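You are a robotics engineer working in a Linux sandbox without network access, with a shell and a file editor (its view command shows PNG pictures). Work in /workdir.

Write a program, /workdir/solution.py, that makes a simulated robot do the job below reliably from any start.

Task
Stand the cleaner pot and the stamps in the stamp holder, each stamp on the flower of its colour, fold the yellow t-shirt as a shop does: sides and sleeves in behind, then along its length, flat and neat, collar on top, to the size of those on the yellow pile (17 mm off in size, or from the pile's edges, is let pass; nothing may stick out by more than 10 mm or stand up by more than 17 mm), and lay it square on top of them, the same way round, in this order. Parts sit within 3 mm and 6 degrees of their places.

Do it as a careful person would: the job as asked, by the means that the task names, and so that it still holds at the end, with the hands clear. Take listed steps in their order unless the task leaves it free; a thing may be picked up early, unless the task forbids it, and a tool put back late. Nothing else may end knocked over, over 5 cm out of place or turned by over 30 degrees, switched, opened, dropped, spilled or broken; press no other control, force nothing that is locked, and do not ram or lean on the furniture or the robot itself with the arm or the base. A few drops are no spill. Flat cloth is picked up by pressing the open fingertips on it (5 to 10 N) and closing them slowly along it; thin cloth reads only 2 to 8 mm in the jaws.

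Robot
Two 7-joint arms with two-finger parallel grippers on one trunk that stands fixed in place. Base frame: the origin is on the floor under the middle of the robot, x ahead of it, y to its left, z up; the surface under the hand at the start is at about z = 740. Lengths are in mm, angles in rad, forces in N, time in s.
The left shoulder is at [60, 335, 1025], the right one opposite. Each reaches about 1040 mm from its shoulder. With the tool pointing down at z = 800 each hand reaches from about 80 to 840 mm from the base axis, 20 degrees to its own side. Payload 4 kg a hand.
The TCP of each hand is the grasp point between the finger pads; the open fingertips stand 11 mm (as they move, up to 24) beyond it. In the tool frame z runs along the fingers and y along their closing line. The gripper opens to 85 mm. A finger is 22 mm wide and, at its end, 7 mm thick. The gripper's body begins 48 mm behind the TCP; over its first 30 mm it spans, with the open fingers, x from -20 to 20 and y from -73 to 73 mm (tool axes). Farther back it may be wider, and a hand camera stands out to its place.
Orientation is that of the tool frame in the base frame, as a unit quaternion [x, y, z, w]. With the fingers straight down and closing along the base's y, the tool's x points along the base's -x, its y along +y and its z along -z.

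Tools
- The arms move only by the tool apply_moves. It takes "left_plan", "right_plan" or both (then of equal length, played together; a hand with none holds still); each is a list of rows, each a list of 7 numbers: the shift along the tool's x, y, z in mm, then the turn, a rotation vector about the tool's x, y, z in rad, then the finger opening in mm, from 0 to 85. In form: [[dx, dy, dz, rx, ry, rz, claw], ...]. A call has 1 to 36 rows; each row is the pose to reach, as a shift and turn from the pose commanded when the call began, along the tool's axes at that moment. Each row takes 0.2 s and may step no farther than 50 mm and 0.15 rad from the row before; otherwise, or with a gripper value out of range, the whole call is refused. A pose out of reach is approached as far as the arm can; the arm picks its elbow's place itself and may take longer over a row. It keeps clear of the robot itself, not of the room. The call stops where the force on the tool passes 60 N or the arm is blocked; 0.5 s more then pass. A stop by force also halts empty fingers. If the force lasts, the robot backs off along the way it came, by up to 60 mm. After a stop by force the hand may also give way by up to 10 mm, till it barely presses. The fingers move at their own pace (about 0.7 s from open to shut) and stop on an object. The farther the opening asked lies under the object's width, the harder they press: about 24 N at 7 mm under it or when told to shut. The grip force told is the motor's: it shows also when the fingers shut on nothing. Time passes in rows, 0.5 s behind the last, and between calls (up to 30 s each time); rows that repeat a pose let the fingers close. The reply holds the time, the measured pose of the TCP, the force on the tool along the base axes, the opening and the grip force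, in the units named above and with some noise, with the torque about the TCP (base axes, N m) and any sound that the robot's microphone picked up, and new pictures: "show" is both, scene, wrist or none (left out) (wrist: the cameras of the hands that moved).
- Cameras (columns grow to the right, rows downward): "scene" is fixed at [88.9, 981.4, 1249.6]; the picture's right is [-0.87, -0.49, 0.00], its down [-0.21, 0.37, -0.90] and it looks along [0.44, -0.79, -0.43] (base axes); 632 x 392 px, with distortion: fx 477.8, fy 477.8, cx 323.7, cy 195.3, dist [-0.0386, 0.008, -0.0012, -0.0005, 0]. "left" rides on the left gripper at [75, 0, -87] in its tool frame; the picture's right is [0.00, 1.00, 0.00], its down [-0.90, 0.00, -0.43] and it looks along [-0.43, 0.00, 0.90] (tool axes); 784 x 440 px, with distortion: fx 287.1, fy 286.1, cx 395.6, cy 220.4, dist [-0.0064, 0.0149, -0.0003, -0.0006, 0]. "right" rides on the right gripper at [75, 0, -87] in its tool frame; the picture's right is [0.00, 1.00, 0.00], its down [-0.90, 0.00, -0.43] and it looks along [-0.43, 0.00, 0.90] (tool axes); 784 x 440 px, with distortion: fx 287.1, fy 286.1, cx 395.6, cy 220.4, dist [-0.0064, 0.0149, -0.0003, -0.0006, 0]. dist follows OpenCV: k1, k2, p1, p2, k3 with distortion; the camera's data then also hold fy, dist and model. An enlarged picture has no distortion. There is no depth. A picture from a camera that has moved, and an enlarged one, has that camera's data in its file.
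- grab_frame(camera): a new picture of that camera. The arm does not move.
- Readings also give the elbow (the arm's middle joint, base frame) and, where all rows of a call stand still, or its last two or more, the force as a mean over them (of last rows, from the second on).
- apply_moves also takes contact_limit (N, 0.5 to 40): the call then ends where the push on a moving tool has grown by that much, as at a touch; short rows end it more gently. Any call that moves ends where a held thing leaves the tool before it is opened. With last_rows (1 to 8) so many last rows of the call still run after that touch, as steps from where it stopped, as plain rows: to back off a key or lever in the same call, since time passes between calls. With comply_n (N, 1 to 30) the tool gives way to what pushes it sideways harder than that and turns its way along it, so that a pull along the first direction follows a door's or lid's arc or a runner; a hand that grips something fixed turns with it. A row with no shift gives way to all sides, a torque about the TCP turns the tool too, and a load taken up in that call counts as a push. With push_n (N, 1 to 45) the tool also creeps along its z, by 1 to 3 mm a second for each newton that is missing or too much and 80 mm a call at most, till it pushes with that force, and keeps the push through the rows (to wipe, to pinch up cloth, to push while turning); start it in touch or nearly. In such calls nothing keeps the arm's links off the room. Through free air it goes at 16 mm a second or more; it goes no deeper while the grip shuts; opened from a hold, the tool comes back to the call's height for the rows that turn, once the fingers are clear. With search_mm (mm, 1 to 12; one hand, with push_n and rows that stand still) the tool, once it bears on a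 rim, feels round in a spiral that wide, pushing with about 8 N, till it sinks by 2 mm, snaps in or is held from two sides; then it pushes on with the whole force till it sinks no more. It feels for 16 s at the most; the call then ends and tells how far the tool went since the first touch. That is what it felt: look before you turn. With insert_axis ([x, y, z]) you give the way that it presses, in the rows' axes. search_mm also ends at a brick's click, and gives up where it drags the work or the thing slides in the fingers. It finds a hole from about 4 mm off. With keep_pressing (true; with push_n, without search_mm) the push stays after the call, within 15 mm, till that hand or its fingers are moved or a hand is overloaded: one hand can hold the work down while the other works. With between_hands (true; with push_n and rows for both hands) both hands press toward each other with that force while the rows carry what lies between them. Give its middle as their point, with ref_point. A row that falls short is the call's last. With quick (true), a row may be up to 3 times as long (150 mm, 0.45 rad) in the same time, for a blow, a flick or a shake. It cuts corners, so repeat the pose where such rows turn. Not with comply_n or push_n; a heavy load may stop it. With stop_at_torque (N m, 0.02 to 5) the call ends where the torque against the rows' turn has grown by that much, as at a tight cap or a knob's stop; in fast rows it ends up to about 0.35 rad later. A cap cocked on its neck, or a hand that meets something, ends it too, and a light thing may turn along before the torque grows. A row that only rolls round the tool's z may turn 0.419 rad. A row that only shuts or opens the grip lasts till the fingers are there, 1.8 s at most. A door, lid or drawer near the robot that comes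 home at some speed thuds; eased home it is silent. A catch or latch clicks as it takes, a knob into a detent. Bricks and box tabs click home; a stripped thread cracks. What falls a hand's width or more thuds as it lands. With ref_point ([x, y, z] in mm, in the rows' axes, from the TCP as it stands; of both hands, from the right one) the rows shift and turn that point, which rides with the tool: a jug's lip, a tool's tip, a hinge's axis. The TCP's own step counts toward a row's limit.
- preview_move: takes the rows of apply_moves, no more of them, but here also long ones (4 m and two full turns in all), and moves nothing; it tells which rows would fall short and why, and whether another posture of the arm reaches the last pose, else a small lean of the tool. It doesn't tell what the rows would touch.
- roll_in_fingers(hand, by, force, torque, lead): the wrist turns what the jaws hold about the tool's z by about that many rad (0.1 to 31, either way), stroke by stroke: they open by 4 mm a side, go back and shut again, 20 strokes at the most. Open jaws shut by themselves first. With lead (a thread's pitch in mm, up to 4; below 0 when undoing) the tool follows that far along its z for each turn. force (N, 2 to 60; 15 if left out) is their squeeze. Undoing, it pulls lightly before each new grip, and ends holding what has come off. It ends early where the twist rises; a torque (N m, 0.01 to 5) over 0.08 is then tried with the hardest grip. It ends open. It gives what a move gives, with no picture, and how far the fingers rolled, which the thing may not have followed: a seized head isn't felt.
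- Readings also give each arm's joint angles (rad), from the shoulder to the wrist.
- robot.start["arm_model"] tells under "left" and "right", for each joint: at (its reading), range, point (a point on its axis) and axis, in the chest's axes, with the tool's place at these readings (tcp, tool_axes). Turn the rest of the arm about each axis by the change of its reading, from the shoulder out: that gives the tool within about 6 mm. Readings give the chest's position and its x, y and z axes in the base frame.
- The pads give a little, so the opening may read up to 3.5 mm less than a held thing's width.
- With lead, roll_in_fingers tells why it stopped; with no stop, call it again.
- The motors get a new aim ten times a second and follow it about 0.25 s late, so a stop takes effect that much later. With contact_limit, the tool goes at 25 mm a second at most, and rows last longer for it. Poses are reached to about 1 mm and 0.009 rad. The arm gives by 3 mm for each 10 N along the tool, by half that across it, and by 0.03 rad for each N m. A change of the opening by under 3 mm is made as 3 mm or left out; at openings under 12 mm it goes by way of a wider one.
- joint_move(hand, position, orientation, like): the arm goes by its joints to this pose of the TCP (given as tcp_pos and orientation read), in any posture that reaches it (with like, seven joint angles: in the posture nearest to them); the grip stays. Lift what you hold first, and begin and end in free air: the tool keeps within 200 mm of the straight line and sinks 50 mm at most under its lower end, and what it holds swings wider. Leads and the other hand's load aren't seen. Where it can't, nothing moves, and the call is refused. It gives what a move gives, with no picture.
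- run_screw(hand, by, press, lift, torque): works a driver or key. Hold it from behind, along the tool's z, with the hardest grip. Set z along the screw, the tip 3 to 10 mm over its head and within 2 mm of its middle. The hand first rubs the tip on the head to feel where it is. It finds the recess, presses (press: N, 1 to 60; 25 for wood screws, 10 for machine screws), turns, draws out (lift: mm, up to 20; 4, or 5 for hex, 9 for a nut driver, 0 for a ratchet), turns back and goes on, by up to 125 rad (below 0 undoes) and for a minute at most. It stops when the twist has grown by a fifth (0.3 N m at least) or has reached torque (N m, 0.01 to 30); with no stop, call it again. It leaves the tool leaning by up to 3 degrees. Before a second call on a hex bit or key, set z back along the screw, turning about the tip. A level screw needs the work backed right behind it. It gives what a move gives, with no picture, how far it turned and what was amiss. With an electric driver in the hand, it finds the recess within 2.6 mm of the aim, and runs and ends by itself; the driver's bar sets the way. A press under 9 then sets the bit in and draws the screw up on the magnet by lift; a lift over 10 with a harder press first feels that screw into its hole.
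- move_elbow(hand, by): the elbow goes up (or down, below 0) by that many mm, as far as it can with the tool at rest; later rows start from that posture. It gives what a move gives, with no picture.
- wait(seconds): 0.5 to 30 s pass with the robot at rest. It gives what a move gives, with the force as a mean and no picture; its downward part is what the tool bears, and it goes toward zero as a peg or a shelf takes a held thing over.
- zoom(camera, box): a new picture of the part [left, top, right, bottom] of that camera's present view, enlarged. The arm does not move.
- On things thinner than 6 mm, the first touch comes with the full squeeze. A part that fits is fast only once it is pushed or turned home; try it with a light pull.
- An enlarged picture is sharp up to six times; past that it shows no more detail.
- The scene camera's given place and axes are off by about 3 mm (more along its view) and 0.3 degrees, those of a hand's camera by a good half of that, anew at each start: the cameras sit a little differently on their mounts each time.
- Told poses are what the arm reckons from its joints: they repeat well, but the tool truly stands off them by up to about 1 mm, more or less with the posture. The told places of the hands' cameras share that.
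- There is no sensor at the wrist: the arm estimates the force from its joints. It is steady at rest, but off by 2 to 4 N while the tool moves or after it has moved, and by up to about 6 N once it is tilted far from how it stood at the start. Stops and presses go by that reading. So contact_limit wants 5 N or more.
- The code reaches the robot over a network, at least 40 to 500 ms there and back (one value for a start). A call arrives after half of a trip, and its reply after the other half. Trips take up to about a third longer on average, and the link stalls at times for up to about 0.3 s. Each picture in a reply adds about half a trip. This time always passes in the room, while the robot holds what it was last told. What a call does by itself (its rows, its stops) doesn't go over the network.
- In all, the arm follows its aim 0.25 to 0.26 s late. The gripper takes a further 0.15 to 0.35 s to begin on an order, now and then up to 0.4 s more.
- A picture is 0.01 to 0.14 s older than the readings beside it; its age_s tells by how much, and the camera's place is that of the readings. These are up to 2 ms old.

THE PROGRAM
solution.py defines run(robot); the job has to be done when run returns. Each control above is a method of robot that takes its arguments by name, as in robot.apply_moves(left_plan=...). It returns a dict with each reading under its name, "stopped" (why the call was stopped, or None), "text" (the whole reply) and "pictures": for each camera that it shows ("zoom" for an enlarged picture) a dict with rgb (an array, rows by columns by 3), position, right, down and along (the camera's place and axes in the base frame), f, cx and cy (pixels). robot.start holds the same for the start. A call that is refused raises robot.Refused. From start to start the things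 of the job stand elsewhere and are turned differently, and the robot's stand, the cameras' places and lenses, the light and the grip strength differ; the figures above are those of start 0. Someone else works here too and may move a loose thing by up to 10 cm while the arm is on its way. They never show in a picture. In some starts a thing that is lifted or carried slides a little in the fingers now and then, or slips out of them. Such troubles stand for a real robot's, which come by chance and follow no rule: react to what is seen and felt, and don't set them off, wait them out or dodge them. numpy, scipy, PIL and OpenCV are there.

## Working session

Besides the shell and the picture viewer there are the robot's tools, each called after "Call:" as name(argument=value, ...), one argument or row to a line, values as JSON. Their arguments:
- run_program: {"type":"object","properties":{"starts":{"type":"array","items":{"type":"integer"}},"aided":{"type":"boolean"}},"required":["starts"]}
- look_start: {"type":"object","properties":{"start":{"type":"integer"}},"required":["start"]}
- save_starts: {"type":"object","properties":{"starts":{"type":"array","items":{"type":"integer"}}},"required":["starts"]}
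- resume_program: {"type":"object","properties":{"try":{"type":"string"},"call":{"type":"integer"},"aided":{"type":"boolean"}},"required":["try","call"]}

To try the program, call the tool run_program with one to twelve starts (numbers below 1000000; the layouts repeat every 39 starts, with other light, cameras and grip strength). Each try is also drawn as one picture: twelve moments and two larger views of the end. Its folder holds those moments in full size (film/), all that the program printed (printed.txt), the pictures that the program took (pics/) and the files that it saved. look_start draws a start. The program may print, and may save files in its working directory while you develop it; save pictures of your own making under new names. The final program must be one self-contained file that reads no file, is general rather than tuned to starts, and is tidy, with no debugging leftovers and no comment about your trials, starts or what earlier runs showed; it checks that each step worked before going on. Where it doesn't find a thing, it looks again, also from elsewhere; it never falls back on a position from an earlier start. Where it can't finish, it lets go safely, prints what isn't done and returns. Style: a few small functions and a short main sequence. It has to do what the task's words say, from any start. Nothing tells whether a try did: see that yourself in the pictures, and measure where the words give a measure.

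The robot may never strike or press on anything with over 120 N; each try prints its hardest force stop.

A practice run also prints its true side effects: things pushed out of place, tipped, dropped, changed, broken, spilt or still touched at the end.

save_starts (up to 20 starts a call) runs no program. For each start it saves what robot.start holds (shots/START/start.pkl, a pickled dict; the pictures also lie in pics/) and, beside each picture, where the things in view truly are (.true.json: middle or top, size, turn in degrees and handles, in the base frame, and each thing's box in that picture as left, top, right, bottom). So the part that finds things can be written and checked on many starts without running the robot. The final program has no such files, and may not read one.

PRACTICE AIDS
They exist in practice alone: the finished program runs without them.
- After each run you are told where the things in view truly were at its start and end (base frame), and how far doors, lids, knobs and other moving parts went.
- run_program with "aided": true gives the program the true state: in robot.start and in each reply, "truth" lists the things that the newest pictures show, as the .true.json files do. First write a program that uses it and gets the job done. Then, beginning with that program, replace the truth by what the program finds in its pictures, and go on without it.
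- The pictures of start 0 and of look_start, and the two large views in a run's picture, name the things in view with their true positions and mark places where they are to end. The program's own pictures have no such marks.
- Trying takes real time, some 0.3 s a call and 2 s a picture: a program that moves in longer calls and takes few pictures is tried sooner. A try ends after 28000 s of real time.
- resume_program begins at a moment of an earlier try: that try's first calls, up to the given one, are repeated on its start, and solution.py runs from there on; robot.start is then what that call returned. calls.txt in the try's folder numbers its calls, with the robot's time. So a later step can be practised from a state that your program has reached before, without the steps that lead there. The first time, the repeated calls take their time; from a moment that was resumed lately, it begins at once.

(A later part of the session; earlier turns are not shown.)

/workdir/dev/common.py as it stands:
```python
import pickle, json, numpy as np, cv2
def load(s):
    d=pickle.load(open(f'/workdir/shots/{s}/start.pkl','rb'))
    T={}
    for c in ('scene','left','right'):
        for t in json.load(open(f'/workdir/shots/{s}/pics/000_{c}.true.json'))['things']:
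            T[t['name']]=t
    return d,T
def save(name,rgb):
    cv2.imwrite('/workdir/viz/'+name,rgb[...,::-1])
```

View /workdir/viz/scenes0.png

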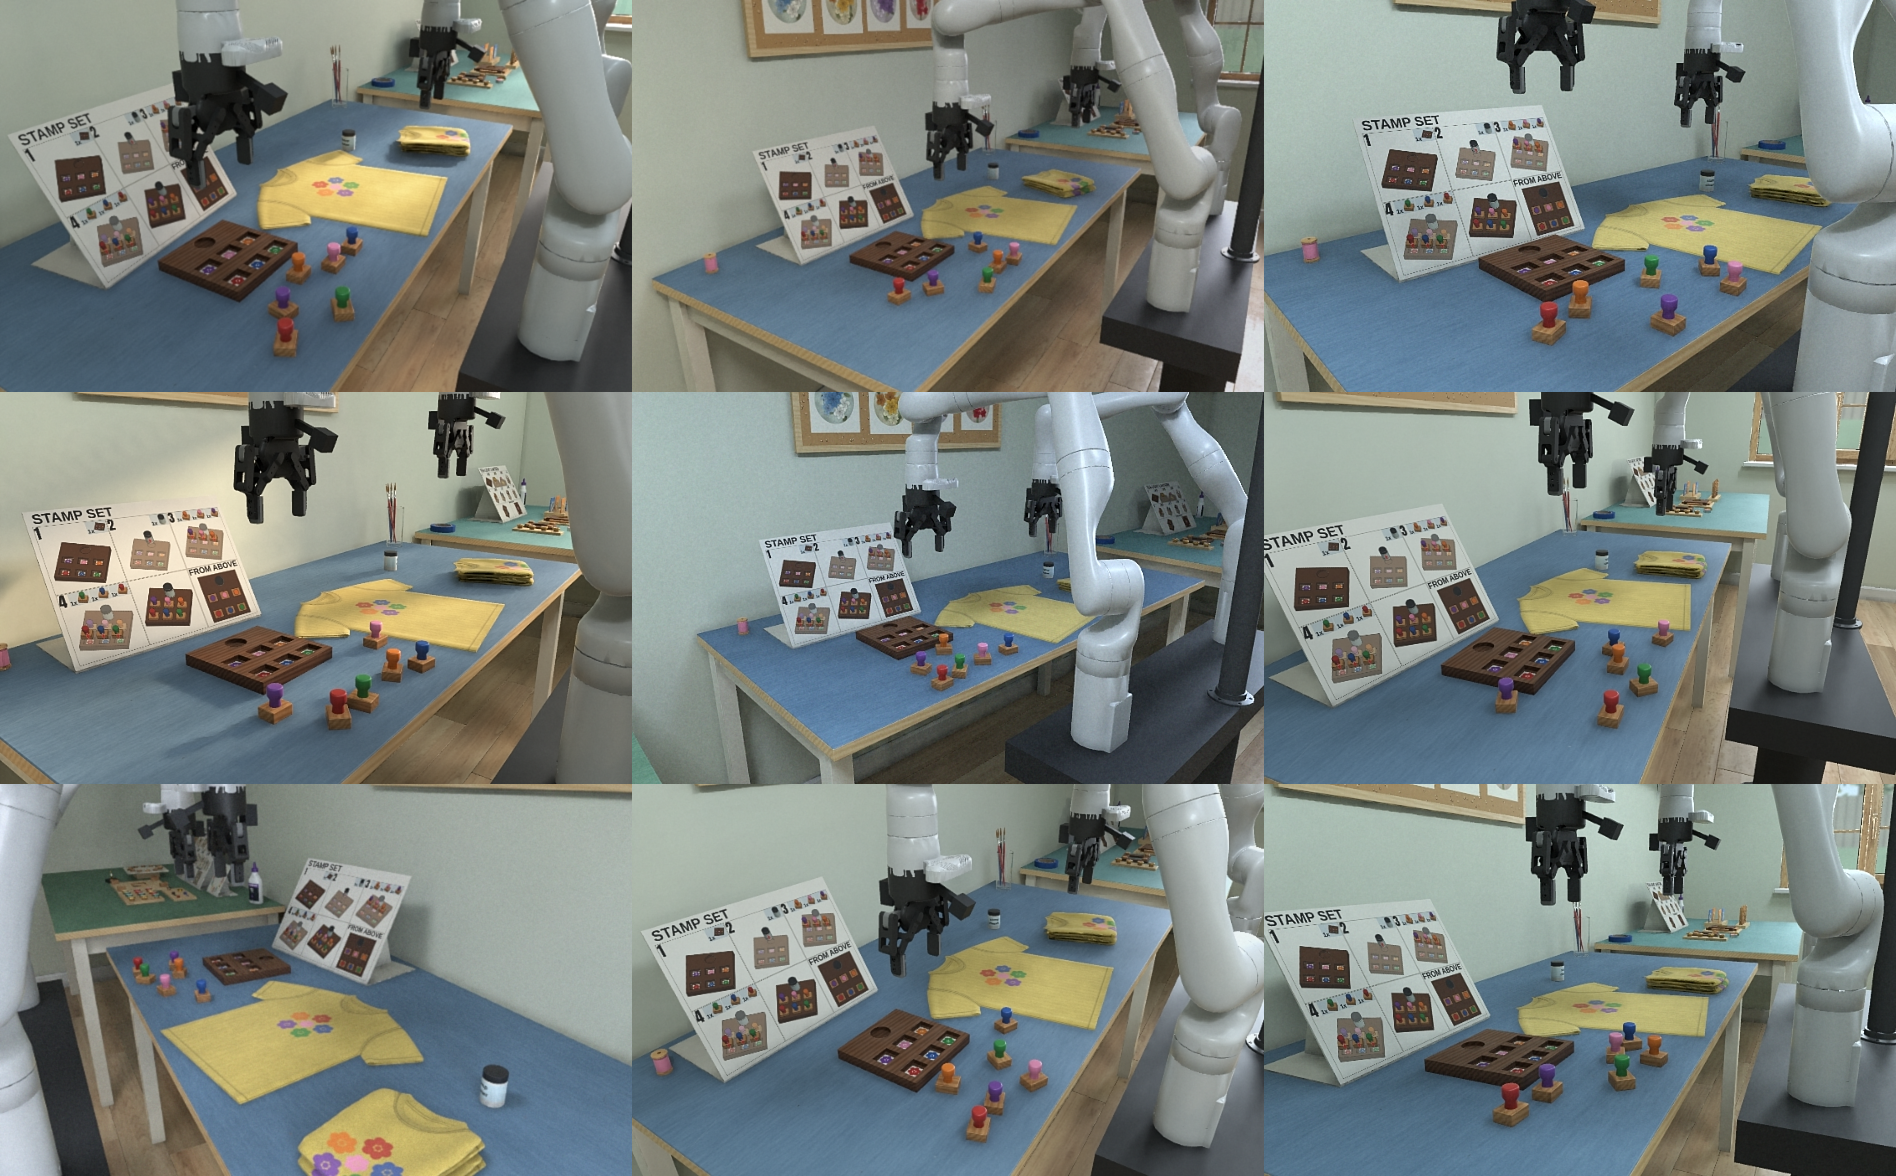

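```bash
cd /workdir/dev; python3 -c "
from common import *
for s in range(39):
    d,T=load(s)
    sh=T['yellow t-shirt']; c=np.array(sh['own_corners'])
    hem=c[1]-c[0]
    g=lambda k:(T[k]['centre'][:2],T[k]['yaw']) if k in T else None
    print(s,'shirt',sh['centre'][:2],round(np.degrees(np.arctan2(hem[1],hem[0]))+90),'hold',g('stamp holder'),'pot',g('cleaner pot')[0] if g('cleaner pot') else None,'pile',g('folded yellow t-shirt'),'leaf',g('leaflet'), [k for k in T if 'stamp' not in k and k not in('yellow t-shirt','cleaner pot','folded yellow t-shirt','leaflet')])
"; cat ../shots/5/pics/000_right.true.json | python3 -m json.tool --compact | tr '}' '\n' | tail -4
```

```text
0 shirt [576.0, 1.0] 9 hold ([621.0, 400.0], -90.0) pot [707.0, -271.0] pile None leaf None []
1 shirt [626.0, 51.0] 9 hold ([671.0, 450.0], -90.0) pot [807.0, -294.0] pile None leaf None []
2 shirt [526.0, -99.0] 9 hold ([571.0, 300.0], -90.0) pot [698.0, -400.0] pile None leaf ([790.0, 310.0], -92.0) []
3 shirt [576.0, -99.0] 9 hold ([621.0, 300.0], -90.0) pot [784.0, -455.0] pile None leaf ([911.0, 314.0], -96.0) []
4 shirt [626.0, -99.0] 9 hold ([671.0, 300.0], -90.0) pot [792.0, -491.0] pile ([574.0, -465.0], -93.0) leaf ([906.0, 339.0], -91.0) []
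5 shirt [526.0, 51.0] 9 hold ([571.0, 450.0], -90.0) pot [621.0, -222.0] pile ([416.0, -285.0], -88.0) leaf None []
6 shirt [576.0, -99.0] 9 hold ([621.0, 300.0], -90.0) pot [739.0, -493.0] pile None leaf None []
7 shirt [526.0, 1.0] 9 hold ([571.0, 400.0], -90.0) pot [744.0, -298.0] pile None leaf ([878.0, 448.0], -91.0) []
8 shirt [526.0, 1.0] 9 hold ([571.0, 400.0], -90.0) pot [791.0, -247.0] pile ([414.0, -321.0], -92.0) leaf ([839.0, 390.0], -89.0) []
9 shirt [569.0, 41.0] 9 hold ([621.0, 450.0], -90.0) pot [656.0, -252.0] pile ([454.0, -309.0], -92.0) leaf ([879.0, 422.0], -80.0) []
10 shirt [526.0, -49.0] 9 hold ([571.0, 350.0], -90.0) pot [567.0, -309.0] pile None leaf None []
11 shirt [576.0, -99.0] 9 hold ([621.0, 300.0], -90.0) pot [694.0, -467.0] pile None leaf ([898.0, 305.0], -98.0) []
12 shirt [676.0, -149.0] 9 hold ([721.0, 250.0], -90.0) pot [908.0, -477.0] pile None leaf None []
13 shirt [626.0, 1.0] 9 hold ([671.0, 400.0], -90.0) pot [876.0, -381.0] pile None leaf None []
14 shirt [626.0, -49.0] 9 hold ([671.0, 350.0], -90.0) pot [736.0, -465.0] pile None leaf None []
15 shirt [626.0, -49.0] 9 hold ([671.0, 350.0], -90.0) pot [727.0, -384.0] pile None leaf ([916.0, 374.0], -100.0) []
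16 shirt [576.0, -99.0] 9 hold ([621.0, 300.0], -90.0) pot [597.0, -353.0] pile None leaf ([875.0, 267.0], -98.0) []
17 shirt [576.0, -99.0] 9 hold ([621.0, 300.0], -90.0) pot [787.0, -431.0] pile ([516.0, -516.0], -100.0) leaf None []
18 shirt [676.0, 1.0] 9 hold ([721.0, 400.0], -90.0) pot [912.0, -284.0] pile ([593.0, -326.0], -78.0) leaf None []
19 shirt [676.0, -49.0] 9 hold ([721.0, 350.0], -90.0) pot [785.0, -429.0] pile None leaf None []
20 shirt [676.0, 1.0] 9 hold ([721.0, 400.0], -90.0) pot [796.0, -388.0] pile None leaf None []
21 shirt [576.0, -99.0] 9 hold ([621.0, 300.0], -90.0) pot [895.0, -405.0] pile ([519.0, -497.0], -103.0) leaf ([901.0, 348.0], -92.0) []
22 shirt [514.0, -46.0] 10 hold ([571.0, 350.0], -90.0) pot [680.0, -334.0] pile None leaf ([871.0, 310.0], -96.0) []
23 shirt [726.0, -149.0] 9 hold ([771.0, 250.0], -90.0) pot [769.0, -400.0] pile None leaf None []
24 shirt [676.0, -99.0] 9 hold ([721.0, 300.0], -90.0) pot [929.0, -316.0] pile None leaf None []
25 shirt [618.0, -34.0] 10 hold ([671.0, 400.0], -90.0) pot [742.0, -409.0] pile None leaf None []
26 shirt [526.0, -149.0] 9 hold ([571.0, 250.0], -90.0) pot [737.0, -404.0] pile ([424.0, -492.0], -102.0) leaf ([813.0, 281.0], -95.0) []
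27 shirt [626.0, -149.0] 9 hold ([671.0, 250.0], -90.0) pot [865.0, -454.0] pile None leaf None []
28 shirt [676.0, -49.0] 9 hold ([721.0, 350.0], -90.0) pot [815.0, -393.0] pile None leaf None []
29 shirt [526.0, -49.0] 9 hold ([571.0, 350.0], -90.0) pot [711.0, -369.0] pile None leaf ([853.0, 321.0], -90.0) []
30 shirt [662.0, -113.0] 9 hold ([721.0, 300.0], -90.0) pot [823.0, -468.0] pile None leaf None []
31 shirt [576.0, 1.0] 9 hold ([621.0, 400.0], -90.0) pot [741.0, -306.0] pile ([501.0, -329.0], -75.0) leaf None []
32 shirt [576.0, 1.0] 9 hold ([621.0, 400.0], -90.0) pot [804.0, -182.0] pile ([470.0, -437.0], -93.0) leaf ([861.0, 448.0], -84.0) []
33 shirt [626.0, -49.0] 9 hold ([671.0, 350.0], -90.0) pot [780.0, -434.0] pile None leaf None []
34 shirt [526.0, -99.0] 9 hold ([571.0, 300.0], -90.0) pot [750.0, -382.0] pile ([476.0, -435.0], -101.0) leaf None []
35 shirt [626.0, -149.0] 9 hold ([671.0, 250.0], -90.0) pot [881.0, -429.0] pile None leaf None []
36 shirt [626.0, -149.0] 9 hold ([671.0, 250.0], -90.0) pot [879.0, -426.0] pile None leaf None []
37 shirt [676.0, 51.0] 9 hold None pot [828.0, -214.0] pile None leaf None []
38 shirt [576.0, 51.0] 9 hold ([621.0, 450.0], -90.0) pot [657.0, -293.0] pile None leaf ([850.0, 472.0], -90.0) []
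,{"name":"folded yellow t-shirt","centre":[414.0,-280.0,771.0],"size":[189.0,229.0,21.0],"yaw":-85.0,"tilt":0,"foot_top_z":[761.0,782.0],"box":[-19,76,227,280]
,{"name":"folded yellow t-shirt","centre":[416.0,-285.0,750.0],"size":[189.0,229.0,21.0],"yaw":-88.0,"tilt":0,"foot_top_z":[738.0,762.0],"box":[-12,72,227,249]
]
```

```bash
cd /workdir/dev; python3 -c "
from common import *
for k in range(4):
    ims=[load(s)[0]['pictures']['right']['rgb'] for s in range(k*9,k*9+9)]
    save(f'right{k}.png',cv2.resize(np.vstack([np.hstack(ims[i*3:i*3+3]) for i in range(3)]),None,fx=.8,fy=.8,interpolation=cv2.INTER_AREA))
"
```

```text
(no output)
```

View /workdir/viz/right1.png

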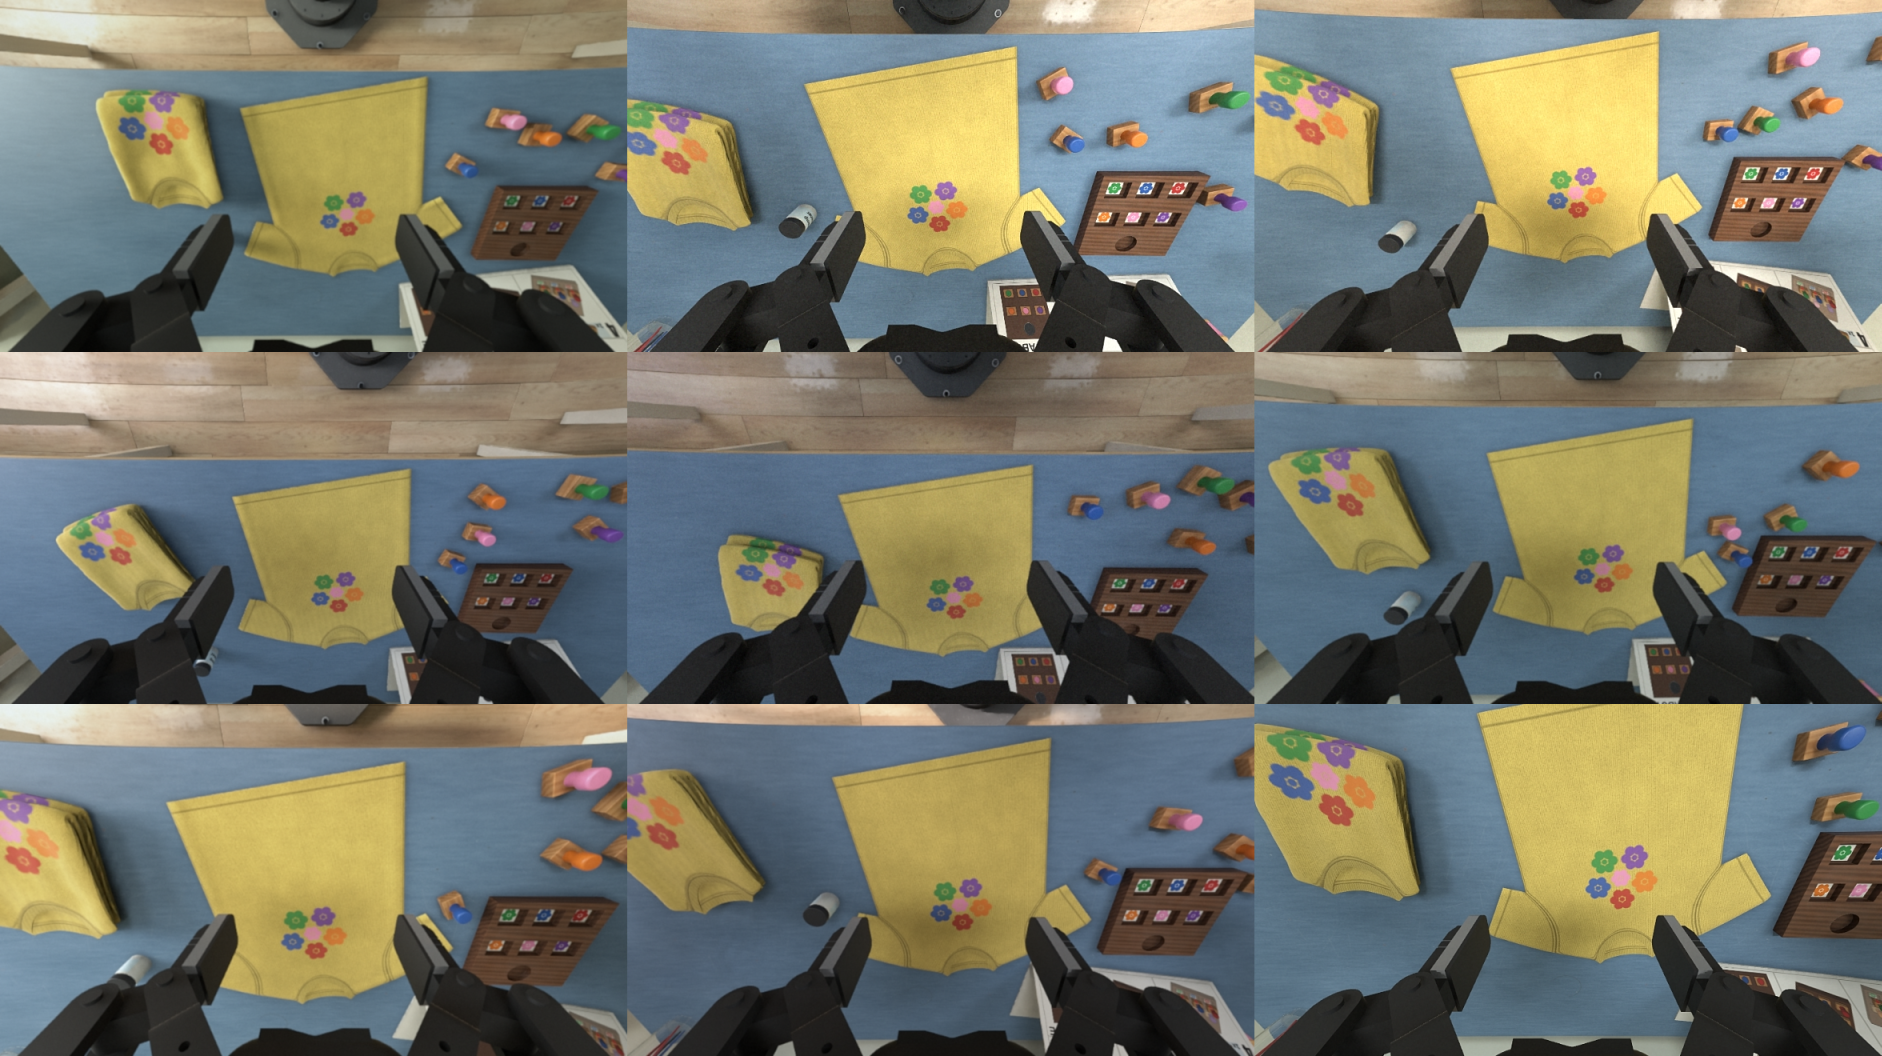

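```bash
cd /workdir; cat > dev/base.py <<'E'
import time
import cv2
import numpy as np
from scipy.spatial.transform import Rotation, Slerp

HANDS = ("left", "right")
DOWN = Rotation.from_quat([0, 1, 0, 0])


def aim(yaw=0.0, lean=0.0, roll=0.0):
    """Tool orientation: fingers down, turned by yaw, leaning forward about the closing line (degrees)."""
    return Rotation.from_euler("ZYX", [yaw, -lean, roll], degrees=True) * DOWN


class Rig:
    def __init__(self, robot):
        self.robot = robot
        self.last = robot.start
        self.claw = {h: float(np.clip(robot.start[h + "_width"], 0, 85)) for h in HANDS}
        self.read = dict(robot.start)

    def take(self, reply):
        self.last = reply
        self.read.update(reply)
        return reply

    def pos(self, hand):
        return np.array(self.read[hand + "_tcp_pos"], float)

    def rot(self, hand):
        return Rotation.from_quat(self.read[hand + "_orientation"])

    def force(self, hand):
        return np.array(self.read[hand + "_ft_force"], float)

    def width(self, hand):
        return self.read[hand + "_width"]

    def play(self, tracks, **kw):
        n = max(len(t) for t in tracks.values())
        for a in range(0, n, 36):
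            plans = {}
            for h, t in tracks.items():
                t = t + [t[-1]] * (n - len(t))
                p0, r0 = self.pos(h), self.rot(h).inv()
                plans[h + "_plan"] = [[*map(float, r0.apply(p - p0)), *map(float, (r0 * r).as_rotvec()), float(c)] for p, r, c in t[a:a + 36]]
                self.claw[h] = t[a:a + 36][-1][2]
            self.take(self.robot.apply_moves(**plans, **kw))
            if self.last["stopped"]:
                print("stopped", self.last["stopped"])
                break
        return self.last

    def go(self, step=45.0, turn=0.13, hold=0, **kw):
        """kw: left=[(p, r, claw), ...], right=[...] waypoints."""
        ways = {h: kw.pop(h) for h in HANDS if h in kw}
        ways = {h: ([w] if isinstance(w, tuple) else w) for h, w in ways.items()}
        cur = {h: (self.pos(h), self.rot(h), self.claw[h]) for h in ways}
        tracks = {h: [] for h in ways}
        for i in range(max(len(w) for w in ways.values())):
            nxt = {}
            for h, w in ways.items():
                t = tuple(w[min(i, len(w) - 1)]) + (None, None)
                nxt[h] = tuple(c if v is None else v for v, c in zip(t, cur[h]))
            n = max(1, *(int(np.ceil(max(np.linalg.norm(np.asarray(nxt[h][0]) - cur[h][0]) / step, (cur[h][1].inv() * nxt[h][1]).magnitude() / turn))) for h in ways))
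            for h in ways:
                (p0, r0, c0), (p1, r1, c1) = cur[h], nxt[h]
                p1 = np.asarray(p1, float)
                dr = (r0.inv() * r1).as_rotvec()
                tracks[h] += [(p0 + (p1 - p0) * k / n, r0 * Rotation.from_rotvec(dr * k / n), c1) for k in range(1, n + 1)]
                cur[h] = (p1, r1, c1)
        for h in ways:
            tracks[h] += [tracks[h][-1]] * hold
        return self.play(tracks, **kw)
E
cat > dev/e1.py <<'E'
import pickle
def run(robot):
    g = Rig(robot)
    t0=time.time()
    print([k for k in robot.start], dir(robot))
    for t in robot.start.get('truth',[]): print(t)
    r=g.go(right=([500,-285,1050],aim(0,-25)), left=([600,400,1000],aim(0,-25)), show='both')
    print(r['text'], time.time()-t0)
    for t in r.get('truth',[]): print(t)
    r=robot.zoom(camera='scene',box=[0,90,260,300]); print(r['text'], time.time()-t0)
    r=g.go(right=([600,0,1150],aim(0,-25)), left=([620,450,850],aim(0,-25)), show='wrist')
    print(r['text'], time.time()-t0)
    r=g.go(right=([480,-285,900],aim(0,-25)), left=([400,400,850],aim(0,-25)), show='wrist')
    print(r['text'], time.time()-t0)
    r=robot.wait(seconds=5)
    print(r['text'], time.time()-t0)
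E
cat dev/base.py dev/e1.py > solution.py
```

```text
(no output)
```

Call:
run_program(
  starts=[5],
  aided=true,
)

```text
start 5: the program ran to its end; ended at 13 s after 5 calls; force stops 0; side effects: none; picture: runs/004_start5/film.png
truly, at the start (base frame, mm): red fabric stamp middle [333.0, 562.0, 764.0], turned -87.0 degrees; blue fabric stamp middle [400.0, 339.0, 764.0], turned -100.0 degrees; green fabric stamp middle [307.0, 460.0, 764.0], turned -136.0 degrees; purple fabric stamp middle [502.0, 587.0, 764.0], turned -67.0 degrees; pink fabric stamp middle [317.0, 256.0, 764.0], turned -105.0 degrees; orange fabric stamp middle [371.0, 403.0, 764.0], turned -89.0 degrees; cleaner pot middle [621.0, -222.0, 769.0], turned -86.0 degrees; yellow t-shirt middle [526.0, 51.0, 742.0], its own corners (two of the hem, then the upper outer ends) [[271.0, 179.0, 742.0], [323.0, -150.0, 742.0], [679.0, -180.0, 743.0], [600.0, 318.0, 743.0]], the middle of its top edge [726.0, 83.0, 742.0], 100% lying open; stamp holder middle [571.0, 450.0, 751.0], turned -90.0 degrees; folded yellow t-shirt middle [414.0, -280.0, 771.0], turned -85.0 degrees; folded yellow t-shirt middle [416.0, -285.0, 750.0], turned -88.0 degrees
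truly, at the end (base frame, mm): red fabric stamp middle [333.0, 562.0, 764.0], turned -87.0 degrees; blue fabric stamp middle [400.0, 339.0, 764.0], turned -100.0 degrees; green fabric stamp middle [307.0, 460.0, 764.0], turned -136.0 degrees; purple fabric stamp middle [502.0, 587.0, 764.0], turned -67.0 degrees; pink fabric stamp middle [317.0, 256.0, 764.0], turned -105.0 degrees; orange fabric stamp middle [371.0, 403.0, 764.0], turned -89.0 degrees; cleaner pot middle [621.0, -222.0, 769.0], turned -86.0 degrees; yellow t-shirt middle [526.0, 51.0, 742.0], its own corners (two of the hem, then the upper outer ends) [[271.0, 179.0, 742.0], [323.0, -150.0, 742.0], [679.0, -180.0, 743.0], [600.0, 318.0, 743.0]], the middle of its top edge [726.0, 83.0, 742.0], 100% lying open; folded yellow t-shirt middle [414.0, -280.0, 771.0], turned -85.0 degrees; folded yellow t-shirt middle [416.0, -285.0, 750.0], turned -88.0 degrees; stamp holder middle [571.0, 450.0, 751.0], turned -90.0 degrees; leaflet middle [824.0, 478.0, 873.0], turned -98.0 degrees
oint angles: [-0.031, 1.0, 0.386, 0.599, -0.216, 1.981, -2.873]
left_elbow: [415.0, 347.0, 1250.1]
right_tcp_pos: [521.6, -224.1, 1071.4]
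right_orientation: [-0.001, 0.978, 0.002, -0.211]
right_ft_force: [1.0, -0.6, -0.1]
right_wrist_torque: [0.26, 0.2, 0.0]
right_width: 85.1
right_finger_force: 0.1
right_joint angles: [0.148, 0.745, -0.07, 0.766, -0.047, 2.046, 2.922]
right_elbow: [343.2, -292.8, 1334.0]
right hand out of reach, approached as far as the arm can: row 2 (row 2: joint 6 at its end (1 is at the shoulder); short by 12.0 mm and 0.017 rad)
left joints allow a turn about the tool's z of: [6.283, -0.175]
right joints allow a turn about the tool's z of: [5.934, -0.175]
chest position: [0.0, -0.1, 1024.6]
chest axes: [[1.0, 0.0001, 0.0], [-0.0001, 1.0, 0.0], [0.0, 0.0, 1.0]] 12.415736675262451
time: 6.8
left_tcp_pos: [399.4, 399.8, 849.8]
left_orientation: [0.001, 0.976, -0.001, -0.217]
left_ft_force: [-0.2, -0.7, 0.5]
left_wrist_torque: [-0.11, -0.27, -0.19]
left_width: 85.1
left_finger_force: 0.1
left_joint angles: [0.094, 0.679, 0.379, 1.726, -0.138, 1.208, -2.805]
left_elbow: [325.2, 311.2, 1351.1]
right_tcp_pos: [479.1, -286.1, 900.1]
right_orientation: [0.002, 0.976, 0.0, -0.219]
right_ft_force: [0.2, -1.4, 0.4]
right_wrist_torque: [0.36, 0.12, 0.02]
right_width: 85.1
right_finger_force: 0.0
right_joint angles: [-0.08, 0.756, -0.288, 1.356, 0.12, 1.491, 2.927]
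right_elbow: [345.9, -359.1, 1331.9]
left joints allow a turn about the tool's z of: [6.283, -1.222]
right joints allow a turn about the tool's z of: [6.283, -0.873]
chest position: [0.1, -0.1, 1024.6]
chest axes: [[1.0, 0.0, -0.0001], [0.0, 1.0, 0.0], [0.0001, 0.0, 1.0]] 17.66416835784912
time: 12.7
left_tcp_pos: [400.0, 399.8, 850.0]
left_orientation: [0.001, 0.976, -0.001, -0.217]
left_ft_force: [0.2, 0.0, 0.5]
left_mean force: [0.2, 0.04, 0.44]
left_wrist_torque: [-0.21, -0.26, -0.08]
left_width: 85.1
left_finger_force: 0.2
left_joint angles: [0.094, 0.681, 0.379, 1.723, -0.138, 1.21, -2.805]
left_elbow: [326.1, 311.1, 1349.9]
right_tcp_pos: [478.8, -286.1, 900.4]
right_orientation: [0.002, 0.976, 0.0, -0.218]
right_ft_force: [-0.3, -1.3, 0.1]
right_mean force: [-0.25, -1.3, 0.23]
right_wrist_torque: [0.37, 0.04, -0.02]
right_width: 85.1
right_finger_force: 0.2
right_joint angles: [-0.08, 0.754, -0.286, 1.358, 0.12, 1.489, 2.927]
right_elbow: [344.9, -359.1, 1333.0]
chest position: [0.0, -0.1, 1024.6]
chest axes: [[1.0, 0.0, 0.0], [0.0, 1.0, 0.0], [0.0, 0.0, 1.0]] 22.443873405456543
```

```bash
cd /workdir/runs/004_start5; ls . pics film; cat calls.txt | cut -c1-200; head -c 5000 printed.txt
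```

```text
.:
calls.txt
film
film.png
pics
printed.txt
solution.py

film:
00_0s.png
01_0s.png
02_3s.png
03_3s.png
04_3s.png
05_3s.png
06_13s.png
07_13s.png
08_13s.png
09_13s.png
10_13s.png
11_13s.png

pics:
000_left.json
000_left.png
000_right.json
000_right.png
000_scene.json
000_scene.png
001_left.json
001_left.png
001_right.json
001_right.png
001_scene.json
001_scene.png
002_zoom.json
002_zoom.png
003_left.json
003_left.png
003_right.json
003_right.png
004_left.json
004_left.png
004_right.json
004_right.png
1 2.8 s apply_moves
2 3.3 s zoom
3 4.7 s apply_moves
4 6.8 s apply_moves
5 12.7 s wait
['stopped', 'text', 'time', 'left_tcp_pos', 'left_orientation', 'left_ft_force', 'left_wrist_torque', 'left_width', 'left_finger_force', 'left_joint angles', 'left_elbow', 'right_tcp_pos', 'right_orientation', 'right_ft_force', 'right_wrist_torque', 'right_width', 'right_finger_force', 'right_joint angles', 'right_elbow', 'chest position', 'chest axes', 'truth', 'pictures', 'arm_model'] ['Refused', '__class__', '__delattr__', '__dict__', '__dir__', '__doc__', '__eq__', '__firstlineno__', '__format__', '__ge__', '__getattr__', '__getattribute__', '__getstate__', '__gt__', '__hash__', '__init__', '__init_subclass__', '__le__', '__lt__', '__module__', '__ne__', '__new__', '__reduce__', '__reduce_ex__', '__repr__', '__setattr__', '__sizeof__', '__static_attributes__', '__str__', '__subclasshook__', '__weakref__', '_answer', '_n', 'start']
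{'name': 'red fabric stamp', 'centre': [333.0, 562.0, 764.0], 'size': [40.0, 32.0, 48.0], 'yaw': -87.0, 'tilt': 0, 'foot_top_z': [740.0, 788.0]}
{'name': 'blue fabric stamp', 'centre': [400.0, 339.0, 764.0], 'size': [40.0, 32.0, 48.0], 'yaw': -100.0, 'tilt': 0, 'foot_top_z': [740.0, 788.0]}
{'name': 'green fabric stamp', 'centre': [307.0, 460.0, 764.0], 'size': [40.0, 32.0, 48.0], 'yaw': -136.0, 'tilt': 0, 'foot_top_z': [740.0, 788.0]}
{'name': 'purple fabric stamp', 'centre': [502.0, 587.0, 764.0], 'size': [40.0, 32.0, 48.0], 'yaw': -67.0, 'tilt': 0, 'foot_top_z': [740.0, 788.0]}
{'name': 'pink fabric stamp', 'centre': [317.0, 256.0, 764.0], 'size': [40.0, 32.0, 48.0], 'yaw': -105.0, 'tilt': 0, 'foot_top_z': [740.0, 788.0]}
{'name': 'orange fabric stamp', 'centre': [371.0, 403.0, 764.0], 'size': [40.0, 32.0, 48.0], 'yaw': -89.0, 'tilt': 0, 'foot_top_z': [740.0, 788.0]}
{'name': 'cleaner pot', 'centre': [621.0, -222.0, 769.0], 'size': [41.0, 41.0, 58.0], 'yaw': -86.0, 'tilt': 0, 'foot_top_z': [740.0, 798.0]}
{'name': 'yellow t-shirt', 'centre': [526.0, 51.0, 742.0], 'corners': [[679.0, -180.0, 743.0], [600.0, 318.0, 743.0], [271.0, 179.0, 742.0], [323.0, -150.0, 742.0]], 'top_z': 748.0, 'own_corners': [[271.0, 179.0, 742.0], [323.0, -150.0, 742.0], [679.0, -180.0, 743.0], [600.0, 318.0, 743.0]], 'lies_open': 1.0, 'neck': [726.0, 83.0, 742.0]}
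{'name': 'stamp holder', 'centre': [571.0, 450.0, 751.0], 'size': [184.0, 190.0, 22.0], 'yaw': -90.0, 'tilt': 0, 'foot_top_z': [740.0, 762.0]}
{'name': 'folded yellow t-shirt', 'centre': [414.0, -280.0, 771.0], 'size': [189.0, 229.0, 21.0], 'yaw': -85.0, 'tilt': 0, 'foot_top_z': [761.0, 782.0]}
{'name': 'folded yellow t-shirt', 'centre': [416.0, -285.0, 750.0], 'size': [189.0, 229.0, 21.0], 'yaw': -88.0, 'tilt': 0, 'foot_top_z': [738.0, 762.0]}
time: 2.8
left_tcp_pos: [588.5, 406.3, 1005.8]
left_orientation: [0.001, 0.98, 0.001, -0.201]
left_ft_force: [-1.6, 0.6, 0.6]
left_wrist_torque: [-0.21, -0.39, -0.28]
left_width: 85.1
left_finger_force: 0.1
left_joint angles: [-0.017, 0.949, 0.386, 0.576, -0.211, 2.042, -2.887]
left_elbow: [403.0, 342.2, 1268.1]
left hand out of reach, approached as far as the arm can: row 8 (row 8: joint 6 at its end (1 is at the shoulder); short by 14.0 mm and 0.035 rad)
right_tcp_pos: [499.7, -284.7, 1049.8]
right_orientation: [-0.001, 0.976, 0.002, -0.216]
right_ft_force: [-0.7, -1.0, -1.0]
right_wrist_torque: [0.26, 0.01, -0.12]
right_width: 85.1
right_finger_force: 0.1
right_joint angles: [0.012, 0.67, -0.138, 0.988, 0.024, 1.922, 3.009]
right_elbow: [320.9, -332.1, 1354.9]
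left joints allow a turn about the tool's z of: [6.109, -0.175]
right joints allow a turn about the tool's z of: [6.283, -0.175]
chest position: [0.0, -0.1, 1024.6]
chest axes: [[1.0, 0.0, 0.0], [0.0, 1.0, 0.0], [0.0, 0.0, 1.0]] 6.900527238845825
{'name': 'red fabric stamp', 'centre': [333.0, 562.0, 764.0], 'size': [40.0, 32.0, 48.0], 'yaw': -87.0, 'tilt': 0, 'foot_top_z': [740.0, 788.0]}
{'name': 'blue fabric stamp', 'centre': [400.0, 339.0, 764.0], 'size': [40.0, 32.0, 48.0], 'yaw': -100.0, 'tilt': 0, 'foot_top_z': [740.0, 788.0]}
{'name': 'green fabric stamp', 'centre': [307.0, 460.0, 764.0], 'size': [40.0, 32.0, 48.0], 'yaw': -136.0, 'tilt': 0, 'foot_top_z': [740.0, 788.0]}
{'name': 'purple fabric stamp', 'centre': [502.0, 587.0, 764.0], 'size': [40.0, 32.0, 48.0], 'yaw': -67.0, 'tilt': 0, 'foot_top_z': [740.0, 788.0]}
{'name': 'pink fabric stamp', 'centre': [317.0, 256.0, 764.0], 'size': [40.0, 32.0, 48.0], 'yaw': -105.0, 'tilt': 0, 'foot_top_z': [740.0, 788.0]}
{'name': 'orange fabric stamp', 'centre': [371.0, 403.0, 764.0], 'size': [40.0, 32.0, 48.0], 'yaw': -89.0, 'tilt': 0, 'foot_top_z': [740.0, 788.0]}
{'name': 'cleaner pot', 'centre': [621.0, -222.0, 769.0], 'size': [41.0, 41.0, 58.0], 'yaw': -86.0, 'tilt': 0, 'foot_top_z': [740.0, 798.0]}
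{'name': 'yellow t-shirt', 'centre': [526.0, 51.0, 742.0], 'corners': [[679.0, -180.0, 743.0], [600.0, 318.0, 743.0], [271.0, 179.0, 742.0], [323.0, -150.0, 742.0]], 'top_z': 748.0, 'own_corners': [[271.0, 179.0, 742.0], [323.0, -150.0, 742.0], [679.0, -180.0, 743.0], [600.0, 318.0, 743.0]], '
```

View /workdir/runs/004_start5/film.png

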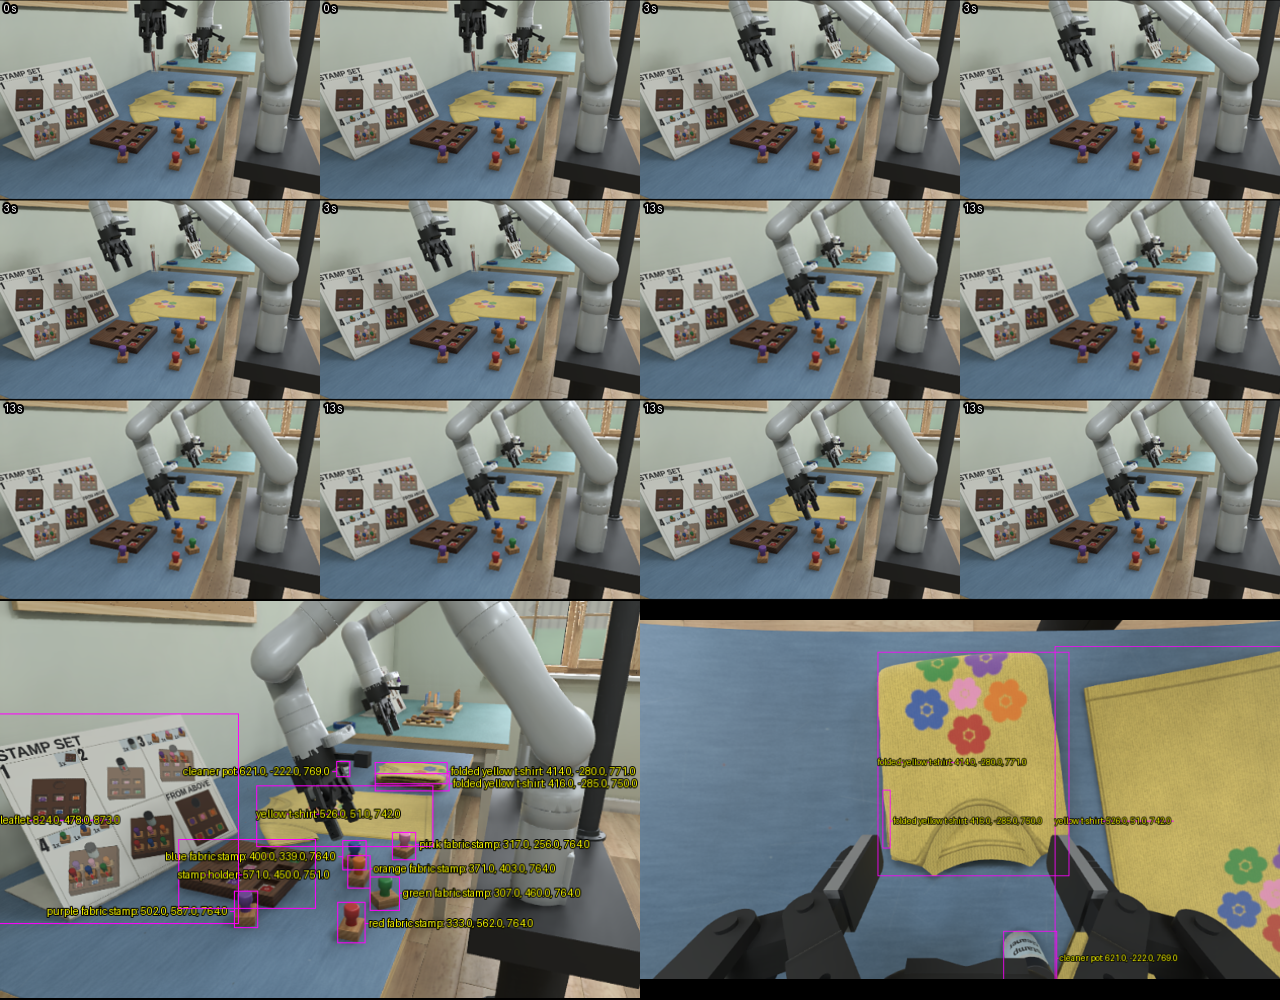

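View /workdir/runs/004_start5/pics/002_zoom.png

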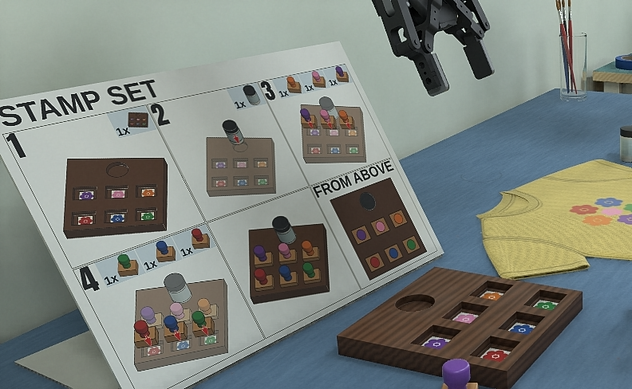

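View /workdir/runs/004_start5/pics/003_left.png

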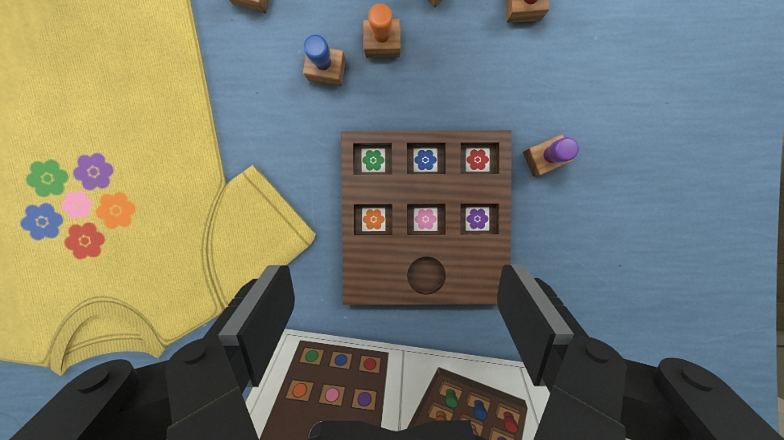

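View /workdir/runs/004_start5/pics/004_left.png

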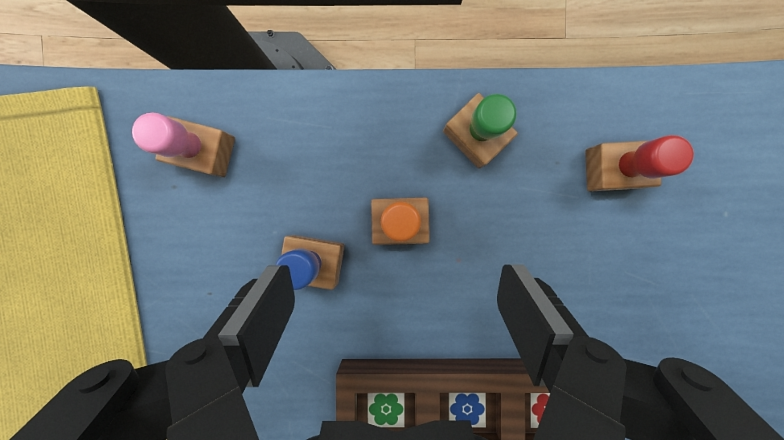

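```bash
cd /workdir; cat >> dev/common.py <<'E'
def pic(path):
    p=json.load(open(path+'.json'))
    p={k:(np.array(v,float) if isinstance(v,list) else v) for k,v in p.items()}
    p['rgb']=cv2.imread(path+'.png')[...,::-1].copy()
    return p
def project(p,X):
    d=np.asarray(X,float)-p['position']
    z=d@p['along']; x=d@p['right']/z; y=d@p['down']/z
    k1,k2,p1,p2,k3=p.get('dist',np.zeros(5)); r2=x*x+y*y
    s=1+r2*(k1+r2*(k2+r2*k3))
    return np.stack([p['cx']+p['f']*(x*s+2*p1*x*y+p2*(r2+2*x*x)),p['cy']+p.get('fy',p['f'])*(y*s+p1*(r2+2*y*y)+2*p2*x*y)],-1)
def ortho(p,c,ang,half,z,res=1.0,grid=50):
    a=np.radians(ang); u=np.array([np.cos(a),np.sin(a),0]); v=np.array([-np.sin(a),np.cos(a),0])
    U,V=np.meshgrid(np.arange(half[0],-half[0],-res),np.arange(half[1],-half[1],-res),indexing='ij')
    X=np.array([c[0],c[1],z])+U[...,None]*u+V[...,None]*v
    m=project(p,X).astype(np.float32)
    im=cv2.remap(p['rgb'],m[...,0],m[...,1],cv2.INTER_CUBIC)
    if grid:
        for k in range(-int(half[0]//grid),int(half[0]//grid)+1):
            r=int(round((half[0]-k*grid)/res)); 
            if r<im.shape[0]: im[r,::3]=(255,0,0) if k==0 else 0
            cv2.putText(im,str(k*grid),(0,r),0,.35,(255,255,255))
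        for k in range(-int(half[1]//grid),int(half[1]//grid)+1):
            r=int(round((half[1]-k*grid)/res))
            if r<im.shape[1]: im[::3,r]=(255,0,0) if k==0 else 0
            cv2.putText(im,str(k*grid),(r,10),0,.35,(255,255,255))
    return im
E
cd dev; python3 -c "
from common import *
R='/workdir/runs/004_start5/pics/'
d,T=load(17)
p=d['pictures']['right']; sh=T['yellow t-shirt']; c=np.array(sh['own_corners']); h=(c[0]+c[1])/2
a=np.radians(9); 
A=ortho(p,h[:2]+250*np.array([np.cos(a),np.sin(a)]),9,(300,300),743,res=0.75)
B=ortho(pic(R+'004_right'),(414,-280),5,(150,150),782,res=0.75)
C=ortho(pic(R+'003_left'),(571,450),0,(100,100),762,res=0.5,grid=20)
save('o.png',np.hstack([A,np.vstack([B,C])]))
"
```

```text
(no output)
```

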